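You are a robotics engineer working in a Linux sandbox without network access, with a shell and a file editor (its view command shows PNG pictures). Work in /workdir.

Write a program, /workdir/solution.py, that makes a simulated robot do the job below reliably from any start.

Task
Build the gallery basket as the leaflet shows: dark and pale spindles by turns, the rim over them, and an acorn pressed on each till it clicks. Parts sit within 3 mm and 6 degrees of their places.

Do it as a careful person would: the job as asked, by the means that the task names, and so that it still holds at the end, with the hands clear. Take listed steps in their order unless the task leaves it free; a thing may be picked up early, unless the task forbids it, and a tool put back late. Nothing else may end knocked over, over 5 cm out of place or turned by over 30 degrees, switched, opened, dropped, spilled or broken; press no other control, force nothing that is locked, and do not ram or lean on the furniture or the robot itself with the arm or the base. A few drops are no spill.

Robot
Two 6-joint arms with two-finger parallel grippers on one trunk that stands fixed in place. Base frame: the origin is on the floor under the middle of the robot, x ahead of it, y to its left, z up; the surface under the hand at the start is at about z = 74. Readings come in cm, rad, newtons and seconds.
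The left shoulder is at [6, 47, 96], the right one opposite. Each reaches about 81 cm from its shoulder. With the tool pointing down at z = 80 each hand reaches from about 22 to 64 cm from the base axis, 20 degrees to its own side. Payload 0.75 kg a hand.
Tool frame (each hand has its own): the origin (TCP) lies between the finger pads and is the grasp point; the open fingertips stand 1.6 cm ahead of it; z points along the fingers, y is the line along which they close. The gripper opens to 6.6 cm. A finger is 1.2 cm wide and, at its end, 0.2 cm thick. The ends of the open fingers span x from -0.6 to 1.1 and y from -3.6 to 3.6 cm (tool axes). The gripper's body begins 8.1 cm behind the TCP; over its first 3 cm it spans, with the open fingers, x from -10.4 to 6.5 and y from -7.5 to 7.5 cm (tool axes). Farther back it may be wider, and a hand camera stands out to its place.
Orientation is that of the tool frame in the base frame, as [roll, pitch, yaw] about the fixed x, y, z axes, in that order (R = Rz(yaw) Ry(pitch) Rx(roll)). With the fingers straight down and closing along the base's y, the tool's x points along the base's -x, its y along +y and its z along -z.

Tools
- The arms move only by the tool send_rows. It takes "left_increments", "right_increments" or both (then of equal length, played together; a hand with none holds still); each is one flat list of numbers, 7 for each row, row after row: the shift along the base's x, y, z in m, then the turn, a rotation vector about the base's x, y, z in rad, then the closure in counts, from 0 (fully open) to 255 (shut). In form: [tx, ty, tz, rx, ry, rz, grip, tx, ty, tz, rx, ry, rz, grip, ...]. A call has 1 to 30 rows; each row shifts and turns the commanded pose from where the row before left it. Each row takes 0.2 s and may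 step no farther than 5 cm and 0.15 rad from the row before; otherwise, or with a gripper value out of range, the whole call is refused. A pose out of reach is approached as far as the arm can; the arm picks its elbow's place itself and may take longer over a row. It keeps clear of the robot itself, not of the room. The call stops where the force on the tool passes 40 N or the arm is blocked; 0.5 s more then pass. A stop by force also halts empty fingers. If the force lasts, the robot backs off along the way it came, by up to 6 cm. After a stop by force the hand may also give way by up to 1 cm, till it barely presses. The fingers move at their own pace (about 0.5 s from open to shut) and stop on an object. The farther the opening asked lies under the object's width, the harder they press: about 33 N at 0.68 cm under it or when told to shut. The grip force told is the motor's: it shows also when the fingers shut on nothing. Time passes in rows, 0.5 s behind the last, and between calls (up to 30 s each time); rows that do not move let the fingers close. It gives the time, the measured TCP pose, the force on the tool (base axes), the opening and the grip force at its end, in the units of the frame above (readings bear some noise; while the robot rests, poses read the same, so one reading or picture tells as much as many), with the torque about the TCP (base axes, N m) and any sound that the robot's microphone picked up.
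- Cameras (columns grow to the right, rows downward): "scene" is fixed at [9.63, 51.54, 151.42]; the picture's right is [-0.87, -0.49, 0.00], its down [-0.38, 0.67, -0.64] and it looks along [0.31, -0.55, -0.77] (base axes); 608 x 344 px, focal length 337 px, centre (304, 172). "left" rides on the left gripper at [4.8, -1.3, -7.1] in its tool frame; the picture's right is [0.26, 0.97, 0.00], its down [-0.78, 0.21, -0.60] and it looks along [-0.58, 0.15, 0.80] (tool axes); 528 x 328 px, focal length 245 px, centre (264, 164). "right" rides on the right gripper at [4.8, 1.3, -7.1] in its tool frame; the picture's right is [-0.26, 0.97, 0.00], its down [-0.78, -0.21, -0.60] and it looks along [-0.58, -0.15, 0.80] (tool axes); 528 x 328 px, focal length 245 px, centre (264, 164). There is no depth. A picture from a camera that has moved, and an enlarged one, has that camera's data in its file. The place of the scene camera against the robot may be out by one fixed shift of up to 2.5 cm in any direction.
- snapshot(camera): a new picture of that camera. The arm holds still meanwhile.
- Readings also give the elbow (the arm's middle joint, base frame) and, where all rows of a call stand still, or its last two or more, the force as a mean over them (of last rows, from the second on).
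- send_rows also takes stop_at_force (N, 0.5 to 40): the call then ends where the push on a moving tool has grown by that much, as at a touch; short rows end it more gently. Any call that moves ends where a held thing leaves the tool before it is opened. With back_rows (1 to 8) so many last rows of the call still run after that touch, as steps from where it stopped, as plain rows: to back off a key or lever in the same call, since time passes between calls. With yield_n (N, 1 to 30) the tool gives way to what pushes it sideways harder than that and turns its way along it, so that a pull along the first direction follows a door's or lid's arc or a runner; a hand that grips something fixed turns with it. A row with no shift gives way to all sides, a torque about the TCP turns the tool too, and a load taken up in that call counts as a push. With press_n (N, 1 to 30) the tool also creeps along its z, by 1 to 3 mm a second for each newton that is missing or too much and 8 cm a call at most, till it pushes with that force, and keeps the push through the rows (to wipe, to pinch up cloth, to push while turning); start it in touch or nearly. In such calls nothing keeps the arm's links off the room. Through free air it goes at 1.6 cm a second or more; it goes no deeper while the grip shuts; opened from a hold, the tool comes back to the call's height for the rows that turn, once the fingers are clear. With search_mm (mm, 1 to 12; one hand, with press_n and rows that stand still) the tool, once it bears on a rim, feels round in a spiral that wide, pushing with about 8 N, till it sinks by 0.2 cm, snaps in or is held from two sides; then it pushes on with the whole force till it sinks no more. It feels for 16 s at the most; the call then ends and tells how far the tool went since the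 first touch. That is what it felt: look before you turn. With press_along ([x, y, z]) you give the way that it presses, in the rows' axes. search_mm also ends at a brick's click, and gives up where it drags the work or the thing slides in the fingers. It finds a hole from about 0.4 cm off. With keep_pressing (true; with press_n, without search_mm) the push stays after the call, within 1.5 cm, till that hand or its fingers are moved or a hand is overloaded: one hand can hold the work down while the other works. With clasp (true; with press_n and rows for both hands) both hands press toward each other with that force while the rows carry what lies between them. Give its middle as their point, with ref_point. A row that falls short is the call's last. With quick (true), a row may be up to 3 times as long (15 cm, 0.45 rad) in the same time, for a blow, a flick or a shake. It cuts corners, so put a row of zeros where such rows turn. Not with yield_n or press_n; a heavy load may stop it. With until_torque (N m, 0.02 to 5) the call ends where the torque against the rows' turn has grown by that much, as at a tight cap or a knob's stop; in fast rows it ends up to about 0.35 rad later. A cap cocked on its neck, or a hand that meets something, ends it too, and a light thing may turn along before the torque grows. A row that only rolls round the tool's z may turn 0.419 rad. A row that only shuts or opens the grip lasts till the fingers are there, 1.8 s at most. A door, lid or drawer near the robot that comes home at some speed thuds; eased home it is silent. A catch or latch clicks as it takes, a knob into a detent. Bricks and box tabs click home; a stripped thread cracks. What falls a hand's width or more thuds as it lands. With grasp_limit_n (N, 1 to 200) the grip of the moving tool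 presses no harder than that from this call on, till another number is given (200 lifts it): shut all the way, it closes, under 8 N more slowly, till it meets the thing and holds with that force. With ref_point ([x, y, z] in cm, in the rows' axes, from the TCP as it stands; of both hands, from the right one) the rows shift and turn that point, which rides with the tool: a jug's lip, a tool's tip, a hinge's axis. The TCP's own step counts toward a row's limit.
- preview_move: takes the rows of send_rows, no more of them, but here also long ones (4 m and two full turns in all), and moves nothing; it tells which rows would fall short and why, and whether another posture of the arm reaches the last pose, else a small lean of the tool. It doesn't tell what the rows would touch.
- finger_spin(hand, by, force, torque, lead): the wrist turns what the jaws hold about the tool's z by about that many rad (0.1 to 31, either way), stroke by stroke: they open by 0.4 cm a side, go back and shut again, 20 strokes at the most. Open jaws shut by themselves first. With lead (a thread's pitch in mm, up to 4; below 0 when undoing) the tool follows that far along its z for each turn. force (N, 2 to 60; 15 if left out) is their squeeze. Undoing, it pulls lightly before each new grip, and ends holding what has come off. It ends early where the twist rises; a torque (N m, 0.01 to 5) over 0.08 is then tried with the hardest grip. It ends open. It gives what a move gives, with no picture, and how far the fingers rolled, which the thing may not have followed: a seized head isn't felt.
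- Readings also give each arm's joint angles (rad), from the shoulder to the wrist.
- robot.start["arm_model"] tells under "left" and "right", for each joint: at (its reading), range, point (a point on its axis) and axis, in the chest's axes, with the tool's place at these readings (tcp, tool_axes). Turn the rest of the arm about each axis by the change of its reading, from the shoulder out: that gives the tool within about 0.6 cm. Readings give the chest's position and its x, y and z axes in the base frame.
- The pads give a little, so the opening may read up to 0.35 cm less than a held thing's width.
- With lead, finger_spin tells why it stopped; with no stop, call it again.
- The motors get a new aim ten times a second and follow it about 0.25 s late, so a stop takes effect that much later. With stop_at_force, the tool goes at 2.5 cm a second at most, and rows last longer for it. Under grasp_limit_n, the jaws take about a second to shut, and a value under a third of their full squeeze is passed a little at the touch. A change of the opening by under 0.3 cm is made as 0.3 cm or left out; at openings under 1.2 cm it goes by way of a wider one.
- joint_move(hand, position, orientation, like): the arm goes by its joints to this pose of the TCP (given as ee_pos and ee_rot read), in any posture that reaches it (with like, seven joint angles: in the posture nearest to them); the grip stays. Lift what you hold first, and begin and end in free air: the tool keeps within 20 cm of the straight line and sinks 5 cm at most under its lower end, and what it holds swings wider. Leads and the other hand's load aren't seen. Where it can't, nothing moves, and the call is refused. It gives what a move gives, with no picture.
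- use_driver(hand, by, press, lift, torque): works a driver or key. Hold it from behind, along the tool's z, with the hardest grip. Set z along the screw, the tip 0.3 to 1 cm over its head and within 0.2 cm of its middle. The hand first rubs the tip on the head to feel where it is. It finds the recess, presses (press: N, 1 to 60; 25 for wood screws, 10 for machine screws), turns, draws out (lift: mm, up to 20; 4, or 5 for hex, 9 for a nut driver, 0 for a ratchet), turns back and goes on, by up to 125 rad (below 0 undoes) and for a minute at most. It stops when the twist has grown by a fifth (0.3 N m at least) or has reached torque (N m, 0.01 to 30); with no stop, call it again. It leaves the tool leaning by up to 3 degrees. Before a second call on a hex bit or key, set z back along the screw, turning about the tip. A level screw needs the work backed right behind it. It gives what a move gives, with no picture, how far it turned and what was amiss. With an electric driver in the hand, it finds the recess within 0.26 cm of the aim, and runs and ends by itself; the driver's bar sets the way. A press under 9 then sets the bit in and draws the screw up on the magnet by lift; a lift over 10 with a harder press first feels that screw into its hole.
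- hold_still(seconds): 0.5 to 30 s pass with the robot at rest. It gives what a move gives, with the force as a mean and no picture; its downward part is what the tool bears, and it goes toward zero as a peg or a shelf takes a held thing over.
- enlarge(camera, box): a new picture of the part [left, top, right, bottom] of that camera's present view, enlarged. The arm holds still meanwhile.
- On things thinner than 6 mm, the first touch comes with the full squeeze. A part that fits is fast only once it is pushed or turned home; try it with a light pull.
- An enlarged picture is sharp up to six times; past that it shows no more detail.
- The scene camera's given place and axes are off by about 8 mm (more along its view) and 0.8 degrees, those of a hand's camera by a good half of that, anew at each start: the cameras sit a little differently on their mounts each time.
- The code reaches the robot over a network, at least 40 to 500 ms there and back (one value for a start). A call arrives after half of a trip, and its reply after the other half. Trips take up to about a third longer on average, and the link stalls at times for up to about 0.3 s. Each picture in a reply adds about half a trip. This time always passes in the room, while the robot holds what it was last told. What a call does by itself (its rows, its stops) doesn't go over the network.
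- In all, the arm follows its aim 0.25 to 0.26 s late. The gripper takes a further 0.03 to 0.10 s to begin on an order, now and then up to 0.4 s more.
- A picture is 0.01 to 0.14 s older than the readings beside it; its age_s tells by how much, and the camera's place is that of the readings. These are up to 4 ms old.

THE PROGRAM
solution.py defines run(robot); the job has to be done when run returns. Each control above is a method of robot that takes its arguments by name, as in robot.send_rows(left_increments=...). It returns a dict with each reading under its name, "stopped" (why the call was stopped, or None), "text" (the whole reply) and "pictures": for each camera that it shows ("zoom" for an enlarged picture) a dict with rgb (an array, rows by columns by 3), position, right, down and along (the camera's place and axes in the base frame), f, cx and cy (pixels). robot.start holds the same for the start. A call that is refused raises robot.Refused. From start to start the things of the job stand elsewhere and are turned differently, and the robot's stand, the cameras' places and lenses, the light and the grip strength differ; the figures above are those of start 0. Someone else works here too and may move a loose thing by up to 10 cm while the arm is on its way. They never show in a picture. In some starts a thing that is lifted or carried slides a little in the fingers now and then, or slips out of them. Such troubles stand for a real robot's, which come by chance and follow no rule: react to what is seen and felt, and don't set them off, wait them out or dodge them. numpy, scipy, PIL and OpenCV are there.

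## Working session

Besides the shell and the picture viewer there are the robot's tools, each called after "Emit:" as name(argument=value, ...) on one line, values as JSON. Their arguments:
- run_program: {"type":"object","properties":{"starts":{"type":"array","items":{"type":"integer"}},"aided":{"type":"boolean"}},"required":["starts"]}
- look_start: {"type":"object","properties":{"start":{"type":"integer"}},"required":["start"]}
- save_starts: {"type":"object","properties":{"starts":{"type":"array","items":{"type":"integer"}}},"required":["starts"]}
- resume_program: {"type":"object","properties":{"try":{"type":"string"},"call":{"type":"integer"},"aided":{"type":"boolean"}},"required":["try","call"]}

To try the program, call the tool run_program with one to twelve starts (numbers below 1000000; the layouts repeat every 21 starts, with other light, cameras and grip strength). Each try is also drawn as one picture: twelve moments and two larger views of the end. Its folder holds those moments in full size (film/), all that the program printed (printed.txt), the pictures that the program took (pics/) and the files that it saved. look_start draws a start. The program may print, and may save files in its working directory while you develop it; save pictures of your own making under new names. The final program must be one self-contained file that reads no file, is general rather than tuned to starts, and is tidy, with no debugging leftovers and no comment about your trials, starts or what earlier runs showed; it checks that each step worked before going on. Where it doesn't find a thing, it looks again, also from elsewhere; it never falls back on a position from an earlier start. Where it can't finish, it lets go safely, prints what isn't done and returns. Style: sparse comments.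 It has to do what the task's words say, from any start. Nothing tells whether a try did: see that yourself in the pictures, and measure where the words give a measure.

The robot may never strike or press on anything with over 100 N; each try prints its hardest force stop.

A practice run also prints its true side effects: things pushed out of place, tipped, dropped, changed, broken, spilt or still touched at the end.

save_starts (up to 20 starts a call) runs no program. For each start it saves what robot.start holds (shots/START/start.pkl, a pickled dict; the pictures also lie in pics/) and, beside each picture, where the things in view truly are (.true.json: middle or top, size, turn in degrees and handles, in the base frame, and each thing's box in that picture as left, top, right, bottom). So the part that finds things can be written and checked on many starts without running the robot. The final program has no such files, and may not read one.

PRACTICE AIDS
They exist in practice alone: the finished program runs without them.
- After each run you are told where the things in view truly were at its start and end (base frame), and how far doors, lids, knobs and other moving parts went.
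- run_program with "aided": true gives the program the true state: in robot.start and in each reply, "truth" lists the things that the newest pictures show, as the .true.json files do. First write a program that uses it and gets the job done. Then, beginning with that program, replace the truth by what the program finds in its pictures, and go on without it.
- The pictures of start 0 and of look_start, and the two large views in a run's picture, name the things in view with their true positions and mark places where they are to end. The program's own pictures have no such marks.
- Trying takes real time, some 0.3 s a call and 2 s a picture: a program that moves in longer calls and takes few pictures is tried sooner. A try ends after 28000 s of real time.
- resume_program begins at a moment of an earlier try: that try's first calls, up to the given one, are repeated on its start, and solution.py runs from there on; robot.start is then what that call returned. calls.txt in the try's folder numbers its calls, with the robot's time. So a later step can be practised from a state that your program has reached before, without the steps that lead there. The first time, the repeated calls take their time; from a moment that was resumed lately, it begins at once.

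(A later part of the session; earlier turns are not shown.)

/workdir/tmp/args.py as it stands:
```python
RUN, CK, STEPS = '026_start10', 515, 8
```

Emit:
run_program(starts=[122,123,124,125,126,127,128,129,130,131,132,133])

```text
start 122: the program ran to its end; ended at 1852 s after 1129 calls; force stops 0; side effects: none; picture: runs/037_start122/film.png
truly, at the start (base frame, cm): basket dish middle [48.3, 1.5, 74.9], turned 0.0 degrees; walnut spindle middle [57.3, -18.1, 79.6], turned 101.0 degrees; maple spindle middle [56.8, 30.8, 79.6], turned 90.0 degrees; walnut spindle middle [58.2, -23.0, 79.6], turned 101.0 degrees; maple spindle middle [56.8, 25.8, 79.6], turned 90.0 degrees; walnut spindle middle [59.2, -27.9, 79.6], turned 101.0 degrees; maple spindle middle [56.8, 20.8, 79.6], turned 90.0 degrees; walnut spindle middle [60.1, -32.8, 79.6], turned 101.0 degrees; maple spindle middle [56.9, 15.8, 79.6], turned 90.0 degrees; basket rim middle [40.4, 28.5, 74.6], turned -60.0 degrees; acorn finial middle [40.9, -12.0, 74.9], turned -18.0 degrees; acorn finial middle [49.8, -21.1, 74.9], turned 74.0 degrees; acorn finial middle [42.6, -46.5, 74.9], turned -128.0 degrees; acorn finial middle [32.7, 5.4, 74.9], turned 7.0 degrees; acorn finial middle [61.2, -9.1, 74.9], turned -129.0 degrees; acorn finial middle [40.1, -28.1, 74.9], turned 127.0 degrees
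truly, at the end (base frame, cm): basket dish middle [36.7, -0.9, 74.9], turned -4.0 degrees; walnut spindle middle [42.7, 4.2, 79.4], turned 128.0 degrees; maple spindle middle [37.3, 6.9, 79.4], turned 53.0 degrees; walnut spindle middle [31.7, 5.0, 79.4], turned 138.0 degrees; maple spindle middle [29.0, -0.4, 79.4], turned 44.0 degrees; walnut spindle middle [41.8, -6.8, 79.4], turned 135.0 degrees; maple spindle middle [44.5, -1.5, 79.4], turned 67.0 degrees; walnut spindle middle [30.8, -6.0, 79.4], turned 143.0 degrees; maple spindle middle [36.2, -8.7, 79.4], turned 53.0 degrees; basket rim middle [36.7, -0.9, 82.6], turned -49.0 degrees; acorn finial middle [41.8, -6.8, 84.4], turned -23.0 degrees; acorn finial middle [42.7, 4.2, 84.4], turned 56.0 degrees; acorn finial middle [37.3, 6.9, 84.4], turned -25.0 degrees; acorn finial middle [31.7, 5.0, 84.4], turned 15.0 degrees; acorn finial middle [44.5, -1.5, 84.4], turned 12.0 degrees; acorn finial middle [29.0, -0.4, 84.4], turned -23.0 degrees
Setback: the acorn part is not where it was

start 123: the program ran to its end; ended at 1340 s after 932 calls; force stops 0; side effects: none; picture: runs/037_start123/film.png
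truly, at the start (base frame, cm): basket dish middle [43.5, -3.6, 74.9], turned -88.0 degrees; walnut spindle middle [63.1, -19.3, 79.6], turned 73.0 degrees; maple spindle middle [55.1, 26.4, 79.6], turned 74.0 degrees; walnut spindle middle [61.6, -24.1, 79.6], turned 73.0 degrees; maple spindle middle [53.7, 21.6, 79.6], turned 74.0 degrees; walnut spindle middle [60.1, -28.8, 79.6], turned 73.0 degrees; maple spindle middle [52.3, 16.8, 79.6], turned 74.0 degrees; walnut spindle middle [58.6, -33.6, 79.6], turned 73.0 degrees; maple spindle middle [50.9, 12.0, 79.6], turned 74.0 degrees; basket rim middle [34.7, 23.2, 74.6], turned 88.0 degrees; acorn finial middle [32.9, -24.7, 74.9], turned 18.0 degrees; acorn finial middle [50.2, -18.8, 74.9], turned 101.0 degrees; acorn finial middle [32.0, -18.3, 74.9], turned -16.0 degrees; acorn finial middle [41.0, -24.8, 74.9], turned 39.0 degrees; acorn finial middle [29.6, 4.8, 74.9], turned 60.0 degrees; acorn finial middle [26.7, -43.0, 74.9], turned 85.0 degrees
truly, at the end (base frame, cm): basket dish middle [34.0, -1.3, 74.9], turned -87.0 degrees; walnut spindle middle [39.2, 4.5, 79.4], turned 107.0 degrees; maple spindle middle [33.5, 6.4, 79.4], turned 36.0 degrees; walnut spindle middle [28.1, 3.9, 79.4], turned 117.0 degrees; maple spindle middle [26.2, -1.8, 79.5], turned 37.0 degrees; walnut spindle middle [39.8, -6.5, 79.4], turned 103.0 degrees; walnut spindle middle [28.8, -7.2, 79.4], turned 114.0 degrees; maple spindle middle [34.4, -9.1, 79.5], turned 47.0 degrees; basket rim middle [34.0, -1.4, 82.6], turned 93.0 degrees; acorn finial middle [34.4, -9.1, 84.4], turned -35.0 degrees; acorn finial middle [33.5, 6.4, 84.4], turned -10.0 degrees; acorn finial middle [39.8, -6.5, 84.4], turned 99.0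 degrees; acorn finial middle [26.2, -1.8, 84.4], turned 36.0 degrees; acorn finial middle [28.1, 3.9, 84.4], turned 35.0 degrees; acorn finial middle [28.8, -7.2, 84.4], turned -47.0 degrees; acorn finial middle [41.7, -0.9, 84.4], turned 32.0 degrees

start 124: the program ran to its end; ended at 1493 s after 1151 calls; force stops 0; side effects: none; picture: runs/037_start124/film.png
truly, at the start (base frame, cm): basket dish middle [52.5, 16.4, 74.9], turned 176.0 degrees; walnut spindle middle [59.5, 1.3, 79.6], turned 95.0 degrees; maple spindle middle [54.5, 48.0, 79.6], turned 86.0 degrees; walnut spindle middle [60.0, -3.6, 79.6], turned 95.0 degrees; maple spindle middle [54.2, 43.0, 79.6], turned 86.0 degrees; walnut spindle middle [60.4, -8.6, 79.6], turned 95.0 degrees; maple spindle middle [53.8, 38.0, 79.6], turned 86.0 degrees; walnut spindle middle [60.9, -13.6, 79.6], turned 95.0 degrees; maple spindle middle [53.5, 33.0, 79.6], turned 86.0 degrees; basket rim middle [34.6, 43.3, 74.6], turned 163.0 degrees; acorn finial middle [38.0, -6.0, 74.9], turned 60.0 degrees; acorn finial middle [49.3, -19.7, 74.9], turned -177.0 degrees; acorn finial middle [36.3, 3.0, 74.9], turned 10.0 degrees; acorn finial middle [48.3, -4.1, 74.9], turned -61.0 degrees; acorn finial middle [36.4, 12.1, 74.9], turned 4.0 degrees; acorn finial middle [30.3, 8.0, 74.9], turned -32.0 degrees
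truly, at the end (base frame, cm): basket dish middle [40.8, -1.2, 74.9], turned 164.0 degrees; walnut spindle middle [44.6, -8.0, 79.4], turned 78.0 degrees; maple spindle middle [33.3, 1.0, 79.4], turned 2.0 degrees; walnut spindle middle [47.6, 2.6, 79.4], turned 109.0 degrees; maple spindle middle [42.9, 6.3, 79.4], turned 34.0 degrees; walnut spindle middle [37.0, 5.7, 79.4], turned 93.0 degrees; maple spindle middle [38.7, -8.6, 79.4], turned 43.0 degrees; walnut spindle middle [34.0, -4.9, 79.4], turned 134.0 degrees; maple spindle middle [48.3, -3.3, 79.4], turned 59.0 degrees; basket rim middle [40.8, -1.1, 82.6], turned 119.0 degrees; acorn finial middle [33.3, 1.0, 84.4], turned -122.0 degrees; acorn finial middle [38.7, -8.6, 84.4], turned -37.0 degrees; acorn finial middle [42.9, 6.3, 84.4], turned 44.0 degrees; acorn finial middle [34.0, -4.9, 84.4], turned 9.0 degrees; acorn finial middle [37.0, 5.7, 84.4], turned 16.0 degrees; acorn finial middle [44.6, -8.0, 84.4], turned 134.0 degrees
Setback: the rim part does not go all the way down
Setback: an acorn is not on its peg

start 125: the program ran to its end; ended at 1707 s after 1101 calls; force stops 0; side effects: none; picture: runs/037_start125/film.png
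truly, at the start (base frame, cm): basket dish middle [51.9, 5.9, 74.9], turned 165.0 degrees; walnut spindle middle [57.4, -10.1, 79.6], turned 103.0 degrees; maple spindle middle [57.5, 36.0, 79.6], turned 72.0 degrees; walnut spindle middle [58.5, -15.0, 79.6], turned 103.0 degrees; maple spindle middle [55.9, 31.2, 79.6], turned 72.0 degrees; walnut spindle middle [59.7, -19.9, 79.6], turned 103.0 degrees; maple spindle middle [54.4, 26.5, 79.6], turned 72.0 degrees; walnut spindle middle [60.8, -24.7, 79.6], turned 103.0 degrees; maple spindle middle [52.8, 21.7, 79.6], turned 72.0 degrees; basket rim middle [38.0, 36.1, 74.6], turned -171.0 degrees; acorn finial middle [31.4, 14.9, 74.9], turned 73.0 degrees; acorn finial middle [30.6, -15.4, 74.9], turned -66.0 degrees; acorn finial middle [44.5, -20.7, 74.9], turned -63.0 degrees; acorn finial middle [37.7, -27.9, 74.9], turned 175.0 degrees; acorn finial middle [32.6, 5.2, 74.9], turned 7.0 degrees; acorn finial middle [39.9, -19.3, 74.9], turned 105.0 degrees
truly, at the end (base frame, cm): basket dish middle [36.7, -2.2, 74.9], turned 156.0 degrees; walnut spindle middle [44.0, 0.6, 79.4], turned 125.0 degrees; maple spindle middle [29.6, 1.0, 79.4], turned 21.0 degrees; walnut spindle middle [33.9, 5.1, 79.4], turned 142.0 degrees; maple spindle middle [39.9, 4.9, 79.5], turned 29.0 degrees; walnut spindle middle [39.5, -9.5, 79.4], turned 123.0 degrees; maple spindle middle [33.5, -9.3, 79.4], turned 32.0 degrees; walnut spindle middle [29.5, -5.0, 79.5], turned 133.0 degrees; maple spindle middle [43.9, -5.4, 79.4], turned 48.0 degrees; basket rim middle [36.7, -2.2, 82.6], turned -159.0 degrees; acorn finial middle [29.6, 1.0, 84.4], turned -169.0 degrees; acorn finial middle [39.5, -9.5, 84.4], turned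 110.0 degrees; acorn finial middle [33.5, -9.3, 84.4], turned -83.0 degrees; acorn finial middle [29.5, -4.9, 84.4], turned -6.0 degrees; acorn finial middle [33.9, 5.1, 84.4], turned -1.0 degrees; acorn finial middle [43.9, -5.4, 84.4], turned 8.0 degrees
Setback: the right arm did not get through: stopped in row 11 (right hand): the held thing left the tool; the commanded pose is now the measured one
Setback: the acorn part slipped out of the fingers
Setback: the acorn part is not where it was

start 126: the program ran to its end; ended at 1458 s after 990 calls; force stops 0; side effects: none; picture: runs/037_start126/film.png
truly, at the start (base frame, cm): basket dish middle [45.2, -5.1, 74.9], turned -89.0 degrees; walnut spindle middle [59.2, -23.4, 79.6], turned 91.0 degrees; maple spindle middle [54.5, 33.0, 79.6], turned 85.0 degrees; walnut spindle middle [59.3, -28.4, 79.6], turned 91.0 degrees; maple spindle middle [54.1, 28.0, 79.6], turned 85.0 degrees; walnut spindle middle [59.4, -33.4, 79.6], turned 91.0 degrees; maple spindle middle [53.6, 23.0, 79.6], turned 85.0 degrees; walnut spindle middle [59.5, -38.4, 79.6], turned 91.0 degrees; maple spindle middle [53.2, 18.1, 79.6], turned 85.0 degrees; basket rim middle [37.6, 24.1, 74.6], turned 108.0 degrees; acorn finial middle [48.9, -34.6, 74.9], turned 158.0 degrees; acorn finial middle [41.2, -25.6, 74.9], turned -33.0 degrees; acorn finial middle [38.7, -33.4, 74.9], turned -76.0 degrees; acorn finial middle [29.6, -2.3, 74.9], turned 57.0 degrees; acorn finial middle [41.9, -38.7, 74.9], turned -132.0 degrees; acorn finial middle [51.5, -29.6, 74.9], turned 178.0 degrees
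truly, at the end (base frame, cm): basket dish middle [36.8, -0.5, 74.9], turned -87.0 degrees; walnut spindle middle [42.0, 5.3, 79.4], turned 124.0 degrees; maple spindle middle [36.3, 7.2, 79.4], turned 68.0 degrees; walnut spindle middle [31.0, 4.6, 79.4], turned 136.0 degrees; maple spindle middle [29.0, -1.0, 79.4], turned 42.0 degrees; walnut spindle middle [42.6, -5.8, 79.4], turned 126.0 degrees; maple spindle middle [44.6, -0.1, 79.5], turned 56.0 degrees; walnut spindle middle [31.6, -6.4, 79.4], turned 144.0 degrees; maple spindle middle [37.2, -8.3, 79.4], turned 48.0 degrees; basket rim middle [36.8, -0.6, 82.6], turned 93.0 degrees; acorn finial middle [36.3, 7.2, 84.4], turned 109.0 degrees; acorn finial middle [37.2, -8.4, 84.4], turned 156.0 degrees; acorn finial middle [29.0, -1.0, 84.4], turned 161.0 degrees; acorn finial middle [31.0, 4.6, 84.4], turned -74.0 degrees; acorn finial middle [44.6, -0.1, 84.4], turned 7.0 degrees; acorn finial middle [42.6, -5.8, 84.4], turned -81.0 degrees

start 127: the program ran to its end; ended at 1632 s after 1130 calls; force stops 0; side effects: none; picture: runs/037_start127/film.png
truly, at the start (base frame, cm): basket dish middle [45.0, 18.4, 74.9], turned -179.0 degrees; walnut spindle middle [52.8, 1.1, 79.6], turned 98.0 degrees; maple spindle middle [61.3, 39.6, 79.6], turned 88.0 degrees; walnut spindle middle [53.5, -3.9, 79.6], turned 98.0 degrees; maple spindle middle [61.2, 34.6, 79.6], turned 88.0 degrees; walnut spindle middle [54.2, -8.8, 79.6], turned 98.0 degrees; maple spindle middle [61.1, 29.6, 79.6], turned 88.0 degrees; walnut spindle middle [55.0, -13.8, 79.6], turned 98.0 degrees; maple spindle middle [60.9, 24.6, 79.6], turned 88.0 degrees; basket rim middle [40.9, 45.0, 74.6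], turned 179.0 degrees; acorn finial middle [38.5, -10.7, 74.9], turned 124.0 degrees; acorn finial middle [67.2, -21.9, 74.9], turned 145.0 degrees; acorn finial middle [37.5, 4.9, 74.9], turned 61.0 degrees; acorn finial middle [45.2, -12.7, 74.9], turned -127.0 degrees; acorn finial middle [28.2, 0.1, 74.9], turned -70.0 degrees; acorn finial middle [63.5, 15.0, 74.9], turned 131.0 degrees
truly, at the end (base frame, cm): basket dish middle [37.6, -1.3, 74.9], turned 164.0 degrees; walnut spindle middle [44.4, 2.5, 79.4], turned 111.0 degrees; maple spindle middle [30.1, 0.8, 79.4], turned 33.0 degrees; walnut spindle middle [33.8, 5.5, 79.4], turned 120.0 degrees; maple spindle middle [39.7, 6.2, 79.4], turned 49.0 degrees; walnut spindle middle [41.4, -8.1, 79.4], turned 117.0 degrees; maple spindle middle [35.5, -8.8, 79.4], turned 39.0 degrees; walnut spindle middle [30.8, -5.1, 79.4], turned 128.0 degrees; maple spindle middle [45.1, -3.4, 79.4], turned 50.0 degrees; basket rim middle [37.6, -1.3, 82.6], turned 120.0 degrees; acorn finial middle [44.4, 2.5, 84.4], turned 44.0 degrees; acorn finial middle [30.8, -5.1, 84.4], turned 10.0 degrees; acorn finial middle [39.7, 6.2, 84.4], turned -172.0 degrees; acorn finial middle [30.1, 0.8, 84.4], turned -157.0 degrees; acorn finial middle [35.5, -8.8, 84.4], turned 37.0 degrees; acorn finial middle [45.1, -3.4, 84.4], turned -177.0 degrees
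Setback: the left arm did not get through: stopped in row 1 (left hand): the held thing left the tool; the commanded pose is now the measured one
Setback: the left arm did not get through: stopped in row 1 (left hand): the held thing left the tool; the commanded pose is now the measured one

start 128: the program ran to its end; ended at 1649 s after 1180 calls; force stops 0; side effects: none; picture: runs/037_start128/film.png
truly, at the start (base frame, cm): basket dish middle [49.6, -3.7, 74.9], turned -91.0 degrees; walnut spindle middle [56.1, -19.0, 79.6], turned 94.0 degrees; maple spindle middle [60.6, 29.7, 79.6], turned 71.0 degrees; walnut spindle middle [56.5, -24.0, 79.6], turned 94.0 degrees; maple spindle middle [59.0, 25.0, 79.6], turned 71.0 degrees; walnut spindle middle [56.9, -28.9, 79.6], turned 94.0 degrees; maple spindle middle [57.3, 20.3, 79.6], turned 71.0 degrees; walnut spindle middle [57.3, -33.9, 79.6], turned 94.0 degrees; maple spindle middle [55.7, 15.6, 79.6], turned 71.0 degrees; basket rim middle [36.8, 20.2, 74.6], turned -178.0 degrees; acorn finial middle [62.6, -3.3, 74.9], turned -76.0 degrees; acorn finial middle [29.6, -13.3, 74.9], turned 46.0 degrees; acorn finial middle [48.5, -29.8, 74.9], turned -84.0 degrees; acorn finial middle [31.4, -2.0, 74.9], turned -139.0 degrees; acorn finial middle [62.9, -8.2, 74.9], turned 124.0 degrees; acorn finial middle [42.4, -16.1, 74.9], turned 51.0 degrees
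truly, at the end (base frame, cm): basket dish middle [37.6, -1.3, 74.9], turned -87.0 degrees; walnut spindle middle [42.8, 4.5, 79.4], turned 120.0 degrees; maple spindle middle [37.2, 6.5, 79.4], turned 29.0 degrees; walnut spindle middle [31.8, 4.0, 79.4], turned 133.0 degrees; maple spindle middle [29.8, -1.6, 79.4], turned 36.0 degrees; walnut spindle middle [43.3, -6.5, 79.4], turned 127.0 degrees; maple spindle middle [45.4, -0.9, 79.4], turned 47.0 degrees; walnut spindle middle [32.3, -7.0, 79.4], turned 131.0 degrees; maple spindle middle [37.9, -9.1, 79.4], turned 45.0 degrees; basket rim middle [37.6, -1.3, 82.6], turned -177.0 degrees; acorn finial middle [42.8, 4.5, 84.4], turned 26.0 degrees; acorn finial middle [32.3, -7.0, 84.4], turned 109.0 degrees; acorn finial middle [37.9, -9.1, 84.4], turned 98.0 degrees; acorn finial middle [37.2, 6.5, 84.4], turned -11.0 degrees; acorn finial middle [29.8, -1.6, 84.4], turned 62.0 degrees; acorn finial middle [43.3, -6.5, 84.4], turned 8.0 degrees
Setback: the acorn part cannot be taken where it lies

start 129: the program ran to its end; ended at 1677 s after 1111 calls; force stops 0; side effects: none; picture: runs/037_start129/film.png
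truly, at the start (base frame, cm): basket dish middle [42.8, 7.5, 74.9], turned -8.0 degrees; walnut spindle middle [53.8, -14.7, 79.6], turned 93.0 degrees; maple spindle middle [53.5, 38.2, 79.6], turned 118.0 degrees; walnut spindle middle [54.1, -19.6, 79.6], turned 93.0 degrees; maple spindle middle [55.9, 33.8, 79.6], turned 118.0 degrees; walnut spindle middle [54.3, -24.6, 79.6], turned 93.0 degrees; maple spindle middle [58.3, 29.4, 79.6], turned 118.0 degrees; walnut spindle middle [54.6, -29.6, 79.6], turned 93.0 degrees; maple spindle middle [60.7, 25.0, 79.6], turned 118.0 degrees; basket rim middle [36.5, 35.4, 74.6], turned -71.0 degrees; acorn finial middle [35.7, -10.3, 74.9], turned -147.0 degrees; acorn finial middle [59.5, 11.5, 74.9], turned 114.0 degrees; acorn finial middle [57.7, -1.4, 74.9], turned -146.0 degrees; acorn finial middle [44.1, -17.8, 74.9], turned 175.0 degrees; acorn finial middle [36.4, -19.7, 74.9], turned -175.0 degrees; acorn finial middle [37.5, -36.8, 74.9], turned -167.0 degrees
truly, at the end (base frame, cm): basket dish middle [36.4, -0.9, 74.9], turned -17.0 degrees; walnut spindle middle [43.3, 2.8, 79.5], turned 101.0 degrees; maple spindle middle [28.9, 1.4, 79.4], turned 61.0 degrees; walnut spindle middle [32.7, 6.0, 79.4], turned 126.0 degrees; maple spindle middle [38.6, 6.6, 79.5], turned 78.0 degrees; walnut spindle middle [40.0, -7.8, 79.4], turned 145.0 degrees; maple spindle middle [34.1, -8.3, 79.4], turned 78.0 degrees; walnut spindle middle [29.5, -4.5, 79.5], turned 132.0 degrees; maple spindle middle [43.8, -3.1, 79.4], turned 87.0 degrees; basket rim middle [36.4, -0.9, 82.6], turned -107.0 degrees; acorn finial middle [28.9, 1.4, 84.4], turned 28.0 degrees; acorn finial middle [32.7, 6.0, 84.4],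 turned -101.0 degrees; acorn finial middle [34.1, -8.3, 84.4], turned -172.0 degrees; acorn finial middle [40.0, -7.8, 84.4], turned 142.0 degrees; acorn finial middle [29.5, -4.5, 84.4], turned -60.0 degrees; acorn finial middle [38.6, 6.6, 84.4], turned -26.0 degrees
Setback: the acorn part is not where it was

start 130: the program ran to its end; ended at 1673 s after 1147 calls; force stops 0; side effects: none; picture: runs/037_start130/film.png
truly, at the start (base frame, cm): basket dish middle [49.0, 6.5, 74.9], turned -90.0 degrees; walnut spindle middle [60.7, -7.1, 79.6], turned 87.0 degrees; maple spindle middle [57.1, 35.9, 79.6], turned 114.0 degrees; walnut spindle middle [60.4, -12.1, 79.6], turned 87.0 degrees; maple spindle middle [59.1, 31.3, 79.6], turned 114.0 degrees; walnut spindle middle [60.2, -17.1, 79.6], turned 87.0 degrees; maple spindle middle [61.1, 26.7, 79.6], turned 114.0 degrees; walnut spindle middle [59.9, -22.1, 79.6], turned 87.0 degrees; maple spindle middle [63.1, 22.1, 79.6], turned 114.0 degrees; basket rim middle [41.3, 33.4, 74.6], turned 106.0 degrees; acorn finial middle [73.0, -24.0, 74.9], turned -78.0 degrees; acorn finial middle [64.2, 8.9, 74.9], turned 175.0 degrees; acorn finial middle [32.1, 14.6, 74.9], turned -136.0 degrees; acorn finial middle [45.2, 18.8, 74.9], turned 145.0 degrees; acorn finial middle [27.2, 14.5, 74.9], turned -171.0 degrees; acorn finial middle [35.5, -1.7, 74.9], turned -21.0 degrees
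truly, at the end (base frame, cm): basket dish middle [37.5, -0.3, 74.9], turned -89.0 degrees; walnut spindle middle [43.0, 5.3, 79.4], turned 106.0 degrees; maple spindle middle [37.5, 7.5, 79.4], turned 103.0 degrees; walnut spindle middle [32.0, 5.2, 79.4], turned 113.0 degrees; maple spindle middle [29.7, -0.3, 79.4], turned 70.0 degrees; walnut spindle middle [43.1, -5.8, 79.4], turned 101.0 degrees; maple spindle middle [45.3, -0.2, 79.4], turned 86.0 degrees; walnut spindle middle [32.1, -5.8, 79.4], turned 131.0 degrees; maple spindle middle [37.6, -8.1, 79.4], turned 74.0 degrees; basket rim middle [37.5, -0.3, 82.6], turned 90.0 degrees; acorn finial middle [43.1, -5.8, 84.4], turned 53.0 degrees; acorn finial middle [32.0, 5.2, 84.4], turned -78.0 degrees; acorn finial middle [43.0, 5.3, 84.4], turned -8.0 degrees; acorn finial middle [37.5, 7.5, 84.4], turned 101.0 degrees; acorn finial middle [45.3, -0.2, 84.4], turned -94.0 degrees; acorn finial middle [32.1, -5.8, 84.4], turned 123.0 degrees
Setback: an acorn is not on its peg
Setback: an acorn is not on its peg

start 131: the program ran to its end; ended at 1934 s after 1288 calls; force stops 0; side effects: none; picture: runs/037_start131/film.png
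truly, at the start (base frame, cm): basket dish middle [43.1, 17.3, 74.9], turned -89.0 degrees; walnut spindle middle [48.9, -4.8, 79.6], turned 88.0 degrees; maple spindle middle [49.8, 47.4, 79.6], turned 78.0 degrees; walnut spindle middle [48.8, -9.8, 79.6], turned 88.0 degrees; maple spindle middle [48.8, 42.5, 79.6], turned 78.0 degrees; walnut spindle middle [48.6, -14.8, 79.6], turned 88.0 degrees; maple spindle middle [47.7, 37.6, 79.6], turned 78.0 degrees; walnut spindle middle [48.4, -19.8, 79.6], turned 88.0 degrees; maple spindle middle [46.7, 32.7, 79.6], turned 78.0 degrees; basket rim middle [28.8, 38.9, 74.6], turned 170.0 degrees; acorn finial middle [54.5, 0.6, 74.9], turned 37.0 degrees; acorn finial middle [59.1, -5.7, 74.9], turned -33.0 degrees; acorn finial middle [37.8, -9.0, 74.9], turned -7.0 degrees; acorn finial middle [65.6, -18.0, 74.9], turned -59.0 degrees; acorn finial middle [49.8, 1.6, 74.9], turned 100.0 degrees; acorn finial middle [28.3, -1.0, 74.9], turned 16.0 degrees
truly, at the end (base frame, cm): basket dish middle [35.0, -2.8, 74.9], turned -116.0 degrees; walnut spindle middle [42.4, -0.3, 79.5], turned 101.0 degrees; walnut spindle middle [32.5, 4.6, 79.4], turned 108.0 degrees; maple spindle middle [38.4, 4.2, 79.4], turned 33.0 degrees; walnut spindle middle [37.5, -10.2, 79.4], turned 95.0 degrees; maple spindle middle [31.6, -9.8, 79.4], turned 24.0 degrees; walnut spindle middle [27.6, -5.4, 79.4], turned 113.0 degrees; maple spindle middle [42.0, -6.3, 79.4], turned 49.0 degrees; basket rim middle [35.0, -2.8, 82.6], turned 64.0 degrees; acorn finial middle [27.6, -5.4, 84.4], turned 15.0 degrees; acorn finial middle [42.0, -6.3, 84.4], turned -86.0 degrees; acorn finial middle [37.5, -10.2, 84.4], turned 3.0 degrees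; acorn finial middle [73.5, -12.4, 74.8], turned -37.0 degrees; acorn finial middle [28.0, 0.6, 84.4], turned -1.0 degrees; acorn finial middle [38.4, 4.2, 84.4], turned 9.0 degrees; acorn finial middle [31.6, -9.8, 84.4], turned -168.0 degrees
Setback: the left arm did not get through: stopped in row 1 (left hand): the held thing left the tool; the commanded pose is now the measured one
Setback: the rim part slipped out of the fingers
Setback: the acorn part is not where it was
Setback: the acorn part cannot be taken where it lies
Setback: the acorn part cannot be taken where it lies
Setback: the acorn part cannot be taken where it lies
Setback: the acorn part cannot be taken where it lies
Setback: the acorn part cannot be taken where it lies
Setback: the acorn part is given up where it lies
Setback: the acorn part cannot be taken where it lies
Setback: the acorn part cannot be taken where it lies
Setback: the acorn part cannot be taken where it lies
Setback: the acorn part cannot be taken where it lies
Setback: the acorn part cannot be taken where it lies
Setback: the acorn part is given up where it lies
Setback: the acorn part cannot be taken where it lies
Setback: the acorn part cannot be taken where it lies
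Setback: the acorn part cannot be taken where it lies
Setback: the acorn part cannot be taken where it lies
Setback: the acorn part cannot be taken where it lies
Setback: the acorn part is given up where it lies
Setback: the acorn part cannot be taken where it lies
Setback: the acorn part cannot be taken where it lies
Setback: the acorn part cannot be taken where it lies
Setback: the acorn part cannot be taken where it lies
Setback: the acorn part cannot be taken where it lies
Setback: the acorn part is given up where it lies
Setback: the acorn part cannot be taken where it lies
Setback: the acorn part cannot be taken where it lies
Setback: the acorn part cannot be taken where it lies
Not done: 1 acorn part(s) not in place

start 132: the program ran to its end; ended at 641 s after 390 calls; force stops 0; side effects: none; picture: runs/037_start132/film.png
truly, at the start (base frame, cm): basket dish middle [37.7, 12.3, 74.9], turned 177.0 degrees; walnut spindle middle [51.8, -5.7, 79.6], turned 90.0 degrees; maple spindle middle [54.0, 37.5, 79.6], turned 93.0 degrees; walnut spindle middle [51.8, -10.7, 79.6], turned 90.0 degrees; maple spindle middle [54.3, 32.5, 79.6], turned 93.0 degrees; walnut spindle middle [51.9, -15.7, 79.6], turned 90.0 degrees; maple spindle middle [54.5, 27.5, 79.6], turned 93.0 degrees; walnut spindle middle [51.9, -20.7, 79.6], turned 90.0 degrees; maple spindle middle [54.8, 22.5, 79.6], turned 93.0 degrees; basket rim middle [36.9, 35.0, 74.6], turned 75.0 degrees; acorn finial middle [56.5, 9.3, 74.9], turned -81.0 degrees; acorn finial middle [59.0, 0.2, 74.9], turned 10.0 degrees; acorn finial middle [35.6, -8.9, 74.9], turned 162.0 degrees; acorn finial middle [31.0, -19.9, 74.9], turned -75.0 degrees; acorn finial middle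 [27.8, -33.9, 74.9], turned 139.0 degrees; acorn finial middle [42.9, -8.5, 74.9], turned 52.0 degrees
truly, at the end (base frame, cm): basket dish middle [34.3, -0.6, 74.9], turned 167.0 degrees; walnut spindle middle [51.8, -5.7, 79.6], turned 90.0 degrees; maple spindle middle [54.0, 37.5, 79.6], turned 93.0 degrees; walnut spindle middle [51.8, -10.7, 79.6], turned 90.0 degrees; maple spindle middle [54.3, 32.5, 79.6], turned 93.0 degrees; walnut spindle middle [51.9, -15.7, 79.6], turned 90.0 degrees; maple spindle middle [54.5, 27.5, 79.6], turned 93.0 degrees; walnut spindle middle [51.9, -20.7, 79.6], turned 90.0 degrees; maple spindle middle [54.8, 22.5, 79.6], turned 93.0 degrees; basket rim middle [36.9, 35.0, 74.6], turned 75.0 degrees; acorn finial middle [56.5, 9.3, 74.9], turned -81.0 degrees; acorn finial middle [59.0, 0.2, 74.9], turned 10.0 degrees; acorn finial middle [37.7, 34.1, 75.2], turned 93.0 degrees; acorn finial middle [31.0, -19.9, 74.9], turned -75.0 degrees; acorn finial middle [27.8, -33.9, 74.9], turned 139.0 degrees; acorn finial middle [44.8, -33.4, 74.9], turned 14.0 degrees
Setback: the left hand bears on something
Setback: the left hand bears on something
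Setback: the left hand bears on something
Setback: the left hand bears on something
Setback: the left hand bears on something
Setback: the left hand bears on something
Setback: the left hand bears on something
Setback: the left hand bears on something
Setback: the left hand bears on something
Setback: the left hand bears on something
Setback: the left hand bears on something
Setback: the left hand bears on something
Setback: the left hand bears on something
Setback: the left hand bears on something
Setback: the left hand bears on something
Setback: the left hand bears on something
Setback: the left hand bears on something
Setback: the left hand bears on something
Setback: the left hand bears on something
Setback: the left hand bears on something
Setback: the left hand bears on something
Setback: the left hand bears on something
Setback: the left hand bears on something
Setback: the left hand bears on something
Setback: the left hand bears on something
Not done: 4 dark part(s) not in place
Not done: 4 pale part(s) not in place
Not done: 1 rim part(s) not in place
Not done: 8 acorn part(s) not in place

start 133: the program ran to its end; ended at 1377 s after 1055 calls; force stops 0; side effects: none; picture: runs/037_start133/film.png
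truly, at the start (base frame, cm): basket dish middle [41.8, 7.4, 74.9], turned -96.0 degrees; walnut spindle middle [56.8, -1.1, 79.6], turned 90.0 degrees; maple spindle middle [55.0, 37.7, 79.6], turned 87.0 degrees; walnut spindle middle [56.7, -6.1, 79.6], turned 90.0 degrees; maple spindle middle [54.8, 32.7, 79.6], turned 87.0 degrees; walnut spindle middle [56.7, -11.1, 79.6], turned 90.0 degrees; maple spindle middle [54.5, 27.7, 79.6], turned 87.0 degrees; walnut spindle middle [56.6, -16.1, 79.6], turned 90.0 degrees; maple spindle middle [54.2, 22.7, 79.6], turned 87.0 degrees; basket rim middle [30.0, 34.8, 74.6], turned 58.0 degrees; acorn finial middle [41.4, -29.2, 74.9], turned -58.0 degrees; acorn finial middle [46.9, -13.6, 74.9], turned -163.0 degrees; acorn finial middle [49.9, -23.0, 74.9], turned 37.0 degrees; acorn finial middle [34.6, -7.2, 74.9], turned 82.0 degrees; acorn finial middle [26.9, -12.8, 74.9], turned -172.0 degrees; acorn finial middle [29.1, -6.0, 74.9], turned 37.0 degrees
truly, at the end (base frame, cm): basket dish middle [35.5, -1.3, 74.9], turned -102.0 degrees; walnut spindle middle [42.1, 2.9, 79.5], turned 121.0 degrees; maple spindle middle [37.2, 6.3, 79.4], turned 48.0 degrees; walnut spindle middle [31.3, 5.2, 79.4], turned 121.0 degrees; maple spindle middle [27.9, 0.3, 79.4], turned 45.0 degrees; walnut spindle middle [39.7, -7.9, 79.4], turned 99.0 degrees; maple spindle middle [43.1, -3.0, 79.5], turned 51.0 degrees; walnut spindle middle [29.0, -5.6, 79.5], turned 115.0 degrees; maple spindle middle [33.9, -8.9, 79.4], turned 50.0 degrees; basket rim middle [35.5, -1.3, 82.6], turned -12.0 degrees; acorn finial middle [33.9, -8.9, 84.4], turned 104.0 degrees; acorn finial middle [43.1, -3.0, 84.4], turned -9.0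 degrees; acorn finial middle [39.7, -7.9, 84.4], turned -31.0 degrees; acorn finial middle [31.3, 5.2, 84.4], turned -143.0 degrees; acorn finial middle [29.0, -5.6, 84.4], turned 20.0 degrees; acorn finial middle [42.1, 2.9, 84.4], turned 79.0 degrees
Setback: the acorn part is not where it was
```

View /workdir/runs/037_start132/film.png

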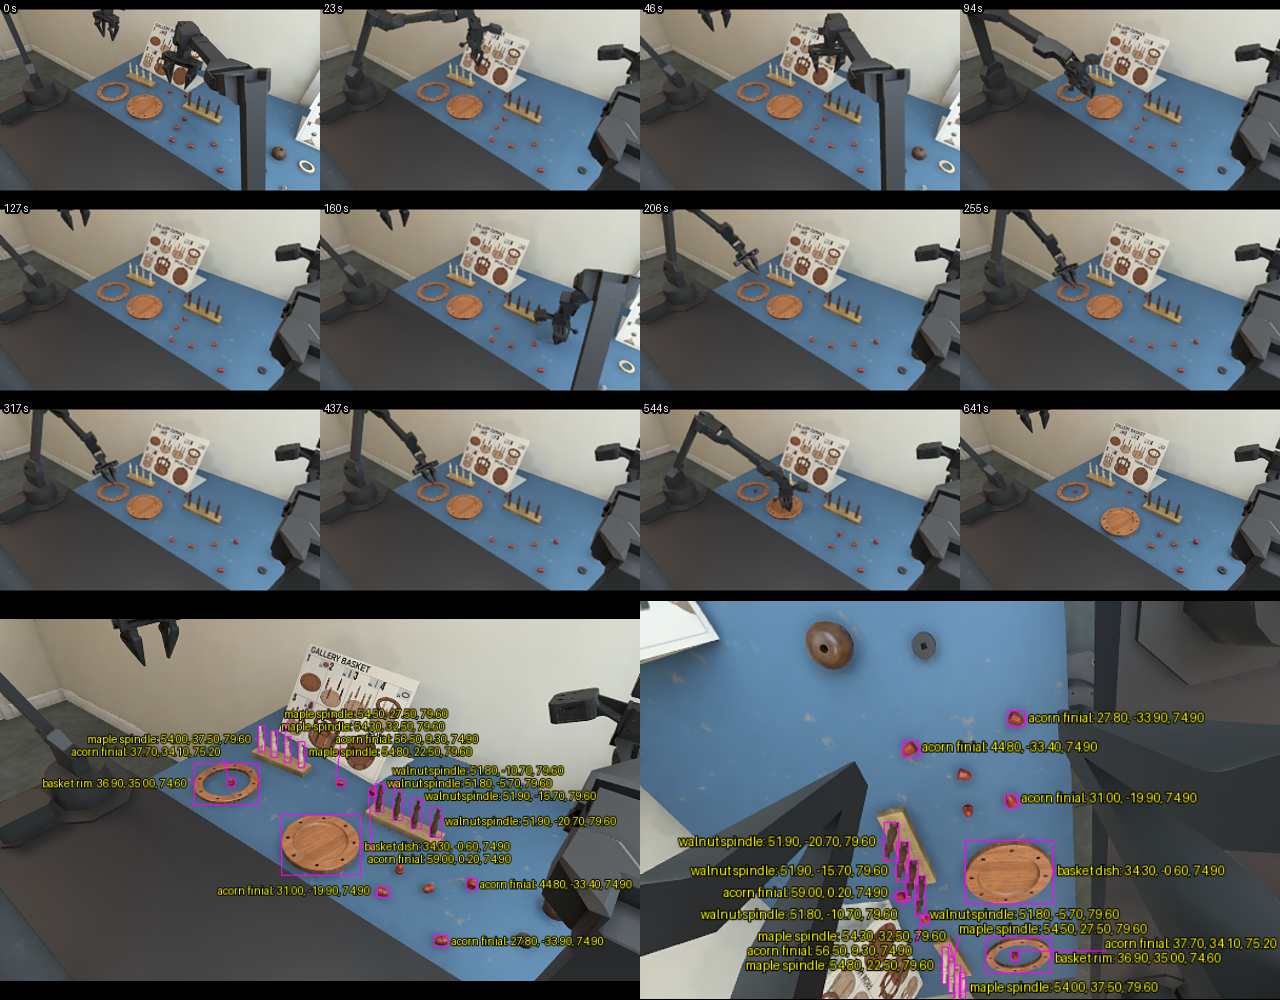

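```bash
cd /workdir && ls runs/037_start132 && sed -n 150,260p runs/037_start132/calls.txt | cut -c1-200; ls runs/037_start132/pics | wc -l
```

```text
calls.txt
film
film.png
pics
printed.txt
solution.py
150 265.7 s send_rows
151 267.1 s send_rows
152 268.1 s send_rows
153 269.3 s send_rows
154 270.8 s send_rows
155 271.8 s send_rows
156 272.8 s send_rows
157 273.9 s send_rows
158 276.0 s send_rows
159 277.3 s send_rows
160 278.3 s send_rows
161 279.5 s send_rows
162 280.9 s send_rows
163 281.9 s send_rows
164 282.9 s send_rows
165 284.9 s send_rows
166 286.2 s send_rows
167 287.2 s send_rows
168 288.4 s send_rows
169 289.8 s send_rows
170 290.8 s send_rows
171 291.8 s send_rows
172 293.1 s send_rows
173 295.1 s send_rows
174 296.4 s send_rows
175 297.4 s send_rows
176 298.6 s send_rows
177 300.0 s send_rows
178 301.0 s send_rows
179 302.0 s send_rows
180 303.2 s send_rows
181 305.2 s send_rows
182 306.6 s send_rows
183 307.6 s send_rows
184 308.8 s send_rows
185 310.2 s send_rows
186 311.2 s send_rows
187 312.2 s send_rows
188 313.5 s send_rows
189 315.5 s send_rows
190 316.9 s send_rows
191 317.9 s send_rows
192 319.1 s send_rows
193 320.5 s send_rows
194 321.5 s send_rows
195 322.5 s send_rows
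196 324.6 s send_rows
197 325.9 s send_rows
198 326.9 s send_rows
199 328.1 s send_rows
200 329.5 s send_rows
201 330.6 s send_rows
202 331.5 s send_rows
203 332.7 s send_rows
204 334.7 s send_rows
205 336.0 s send_rows
206 337.0 s send_rows
207 338.2 s send_rows
208 339.7 s send_rows
209 340.6 s send_rows
210 341.6 s send_rows
211 342.8 s send_rows
212 345.0 s send_rows
213 346.3 s send_rows
214 347.3 s send_rows
215 348.5 s send_rows
216 349.9 s send_rows
217 350.9 s send_rows
218 351.9 s send_rows
219 353.1 s send_rows
220 355.1 s send_rows
221 356.7 s send_rows
222 357.7 s send_rows
223 358.9 s send_rows
224 360.3 s send_rows
225 361.3 s send_rows
226 362.4 s send_rows
227 363.6 s send_rows
228 365.6 s send_rows
229 366.9 s send_rows
230 368.0 s send_rows
231 369.1 s send_rows
232 370.6 s send_rows
233 371.6 s send_rows
234 372.6 s send_rows
235 373.8 s send_rows
236 375.8 s send_rows
237 377.1 s send_rows
238 378.1 s send_rows
239 379.3 s send_rows
240 380.7 s send_rows
241 381.7 s send_rows
242 382.7 s send_rows
243 383.9 s send_rows
244 385.9 s send_rows
245 387.2 s send_rows
246 388.2 s send_rows
247 389.4 s send_rows
248 390.8 s send_rows
249 391.9 s send_rows
250 392.9 s send_rows
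251 394.1 s send_rows
252 396.1 s send_rows
253 397.4 s send_rows
254 398.4 s send_rows
255 399.6 s send_rows
256 401.0 s send_rows
257 402.0 s send_rows
258 403.0 s send_rows
259 404.3 s send_rows
260 406.3 s send_rows
112
```

```bash
cd /workdir && ls && wc -l src/*.py solution.py && cat build.sh final.sh res.sh
```

```text
build.sh
exp
final.sh
log.txt
pics
res.sh
runs
shots
solution.py
src
start0
tile.py
tmp
   168 src/10_geometry.py
   371 src/20_vision.py
   316 src/30_arm.py
   140 src/35_room.py
   346 src/40_hands.py
   516 src/50_job.py
  1824 solution.py
  3681 total
#!/bin/sh
cd /workdir; cat src/*.py exp/dev.py "$@" | grep -v '#final' > solution.py; python3 -c "import ast;ast.parse(open('solution.py').read())"; python3 -m pyflakes solution.py 2>/dev/null | head
#!/bin/sh
cd /workdir
cat src/*.py | grep -v '^ *log(' | grep -v '#dev' | sed 's/ *#final$//' > "${1:-solution.py}"
python3 -c "import ast,sys;ast.parse(open('${1:-solution.py}').read())"
#!/bin/sh
cd /workdir; echo "RUN, CK, STEPS = '$1', $2, $3" > tmp/args.py; ./build.sh tmp/args.py $4
```

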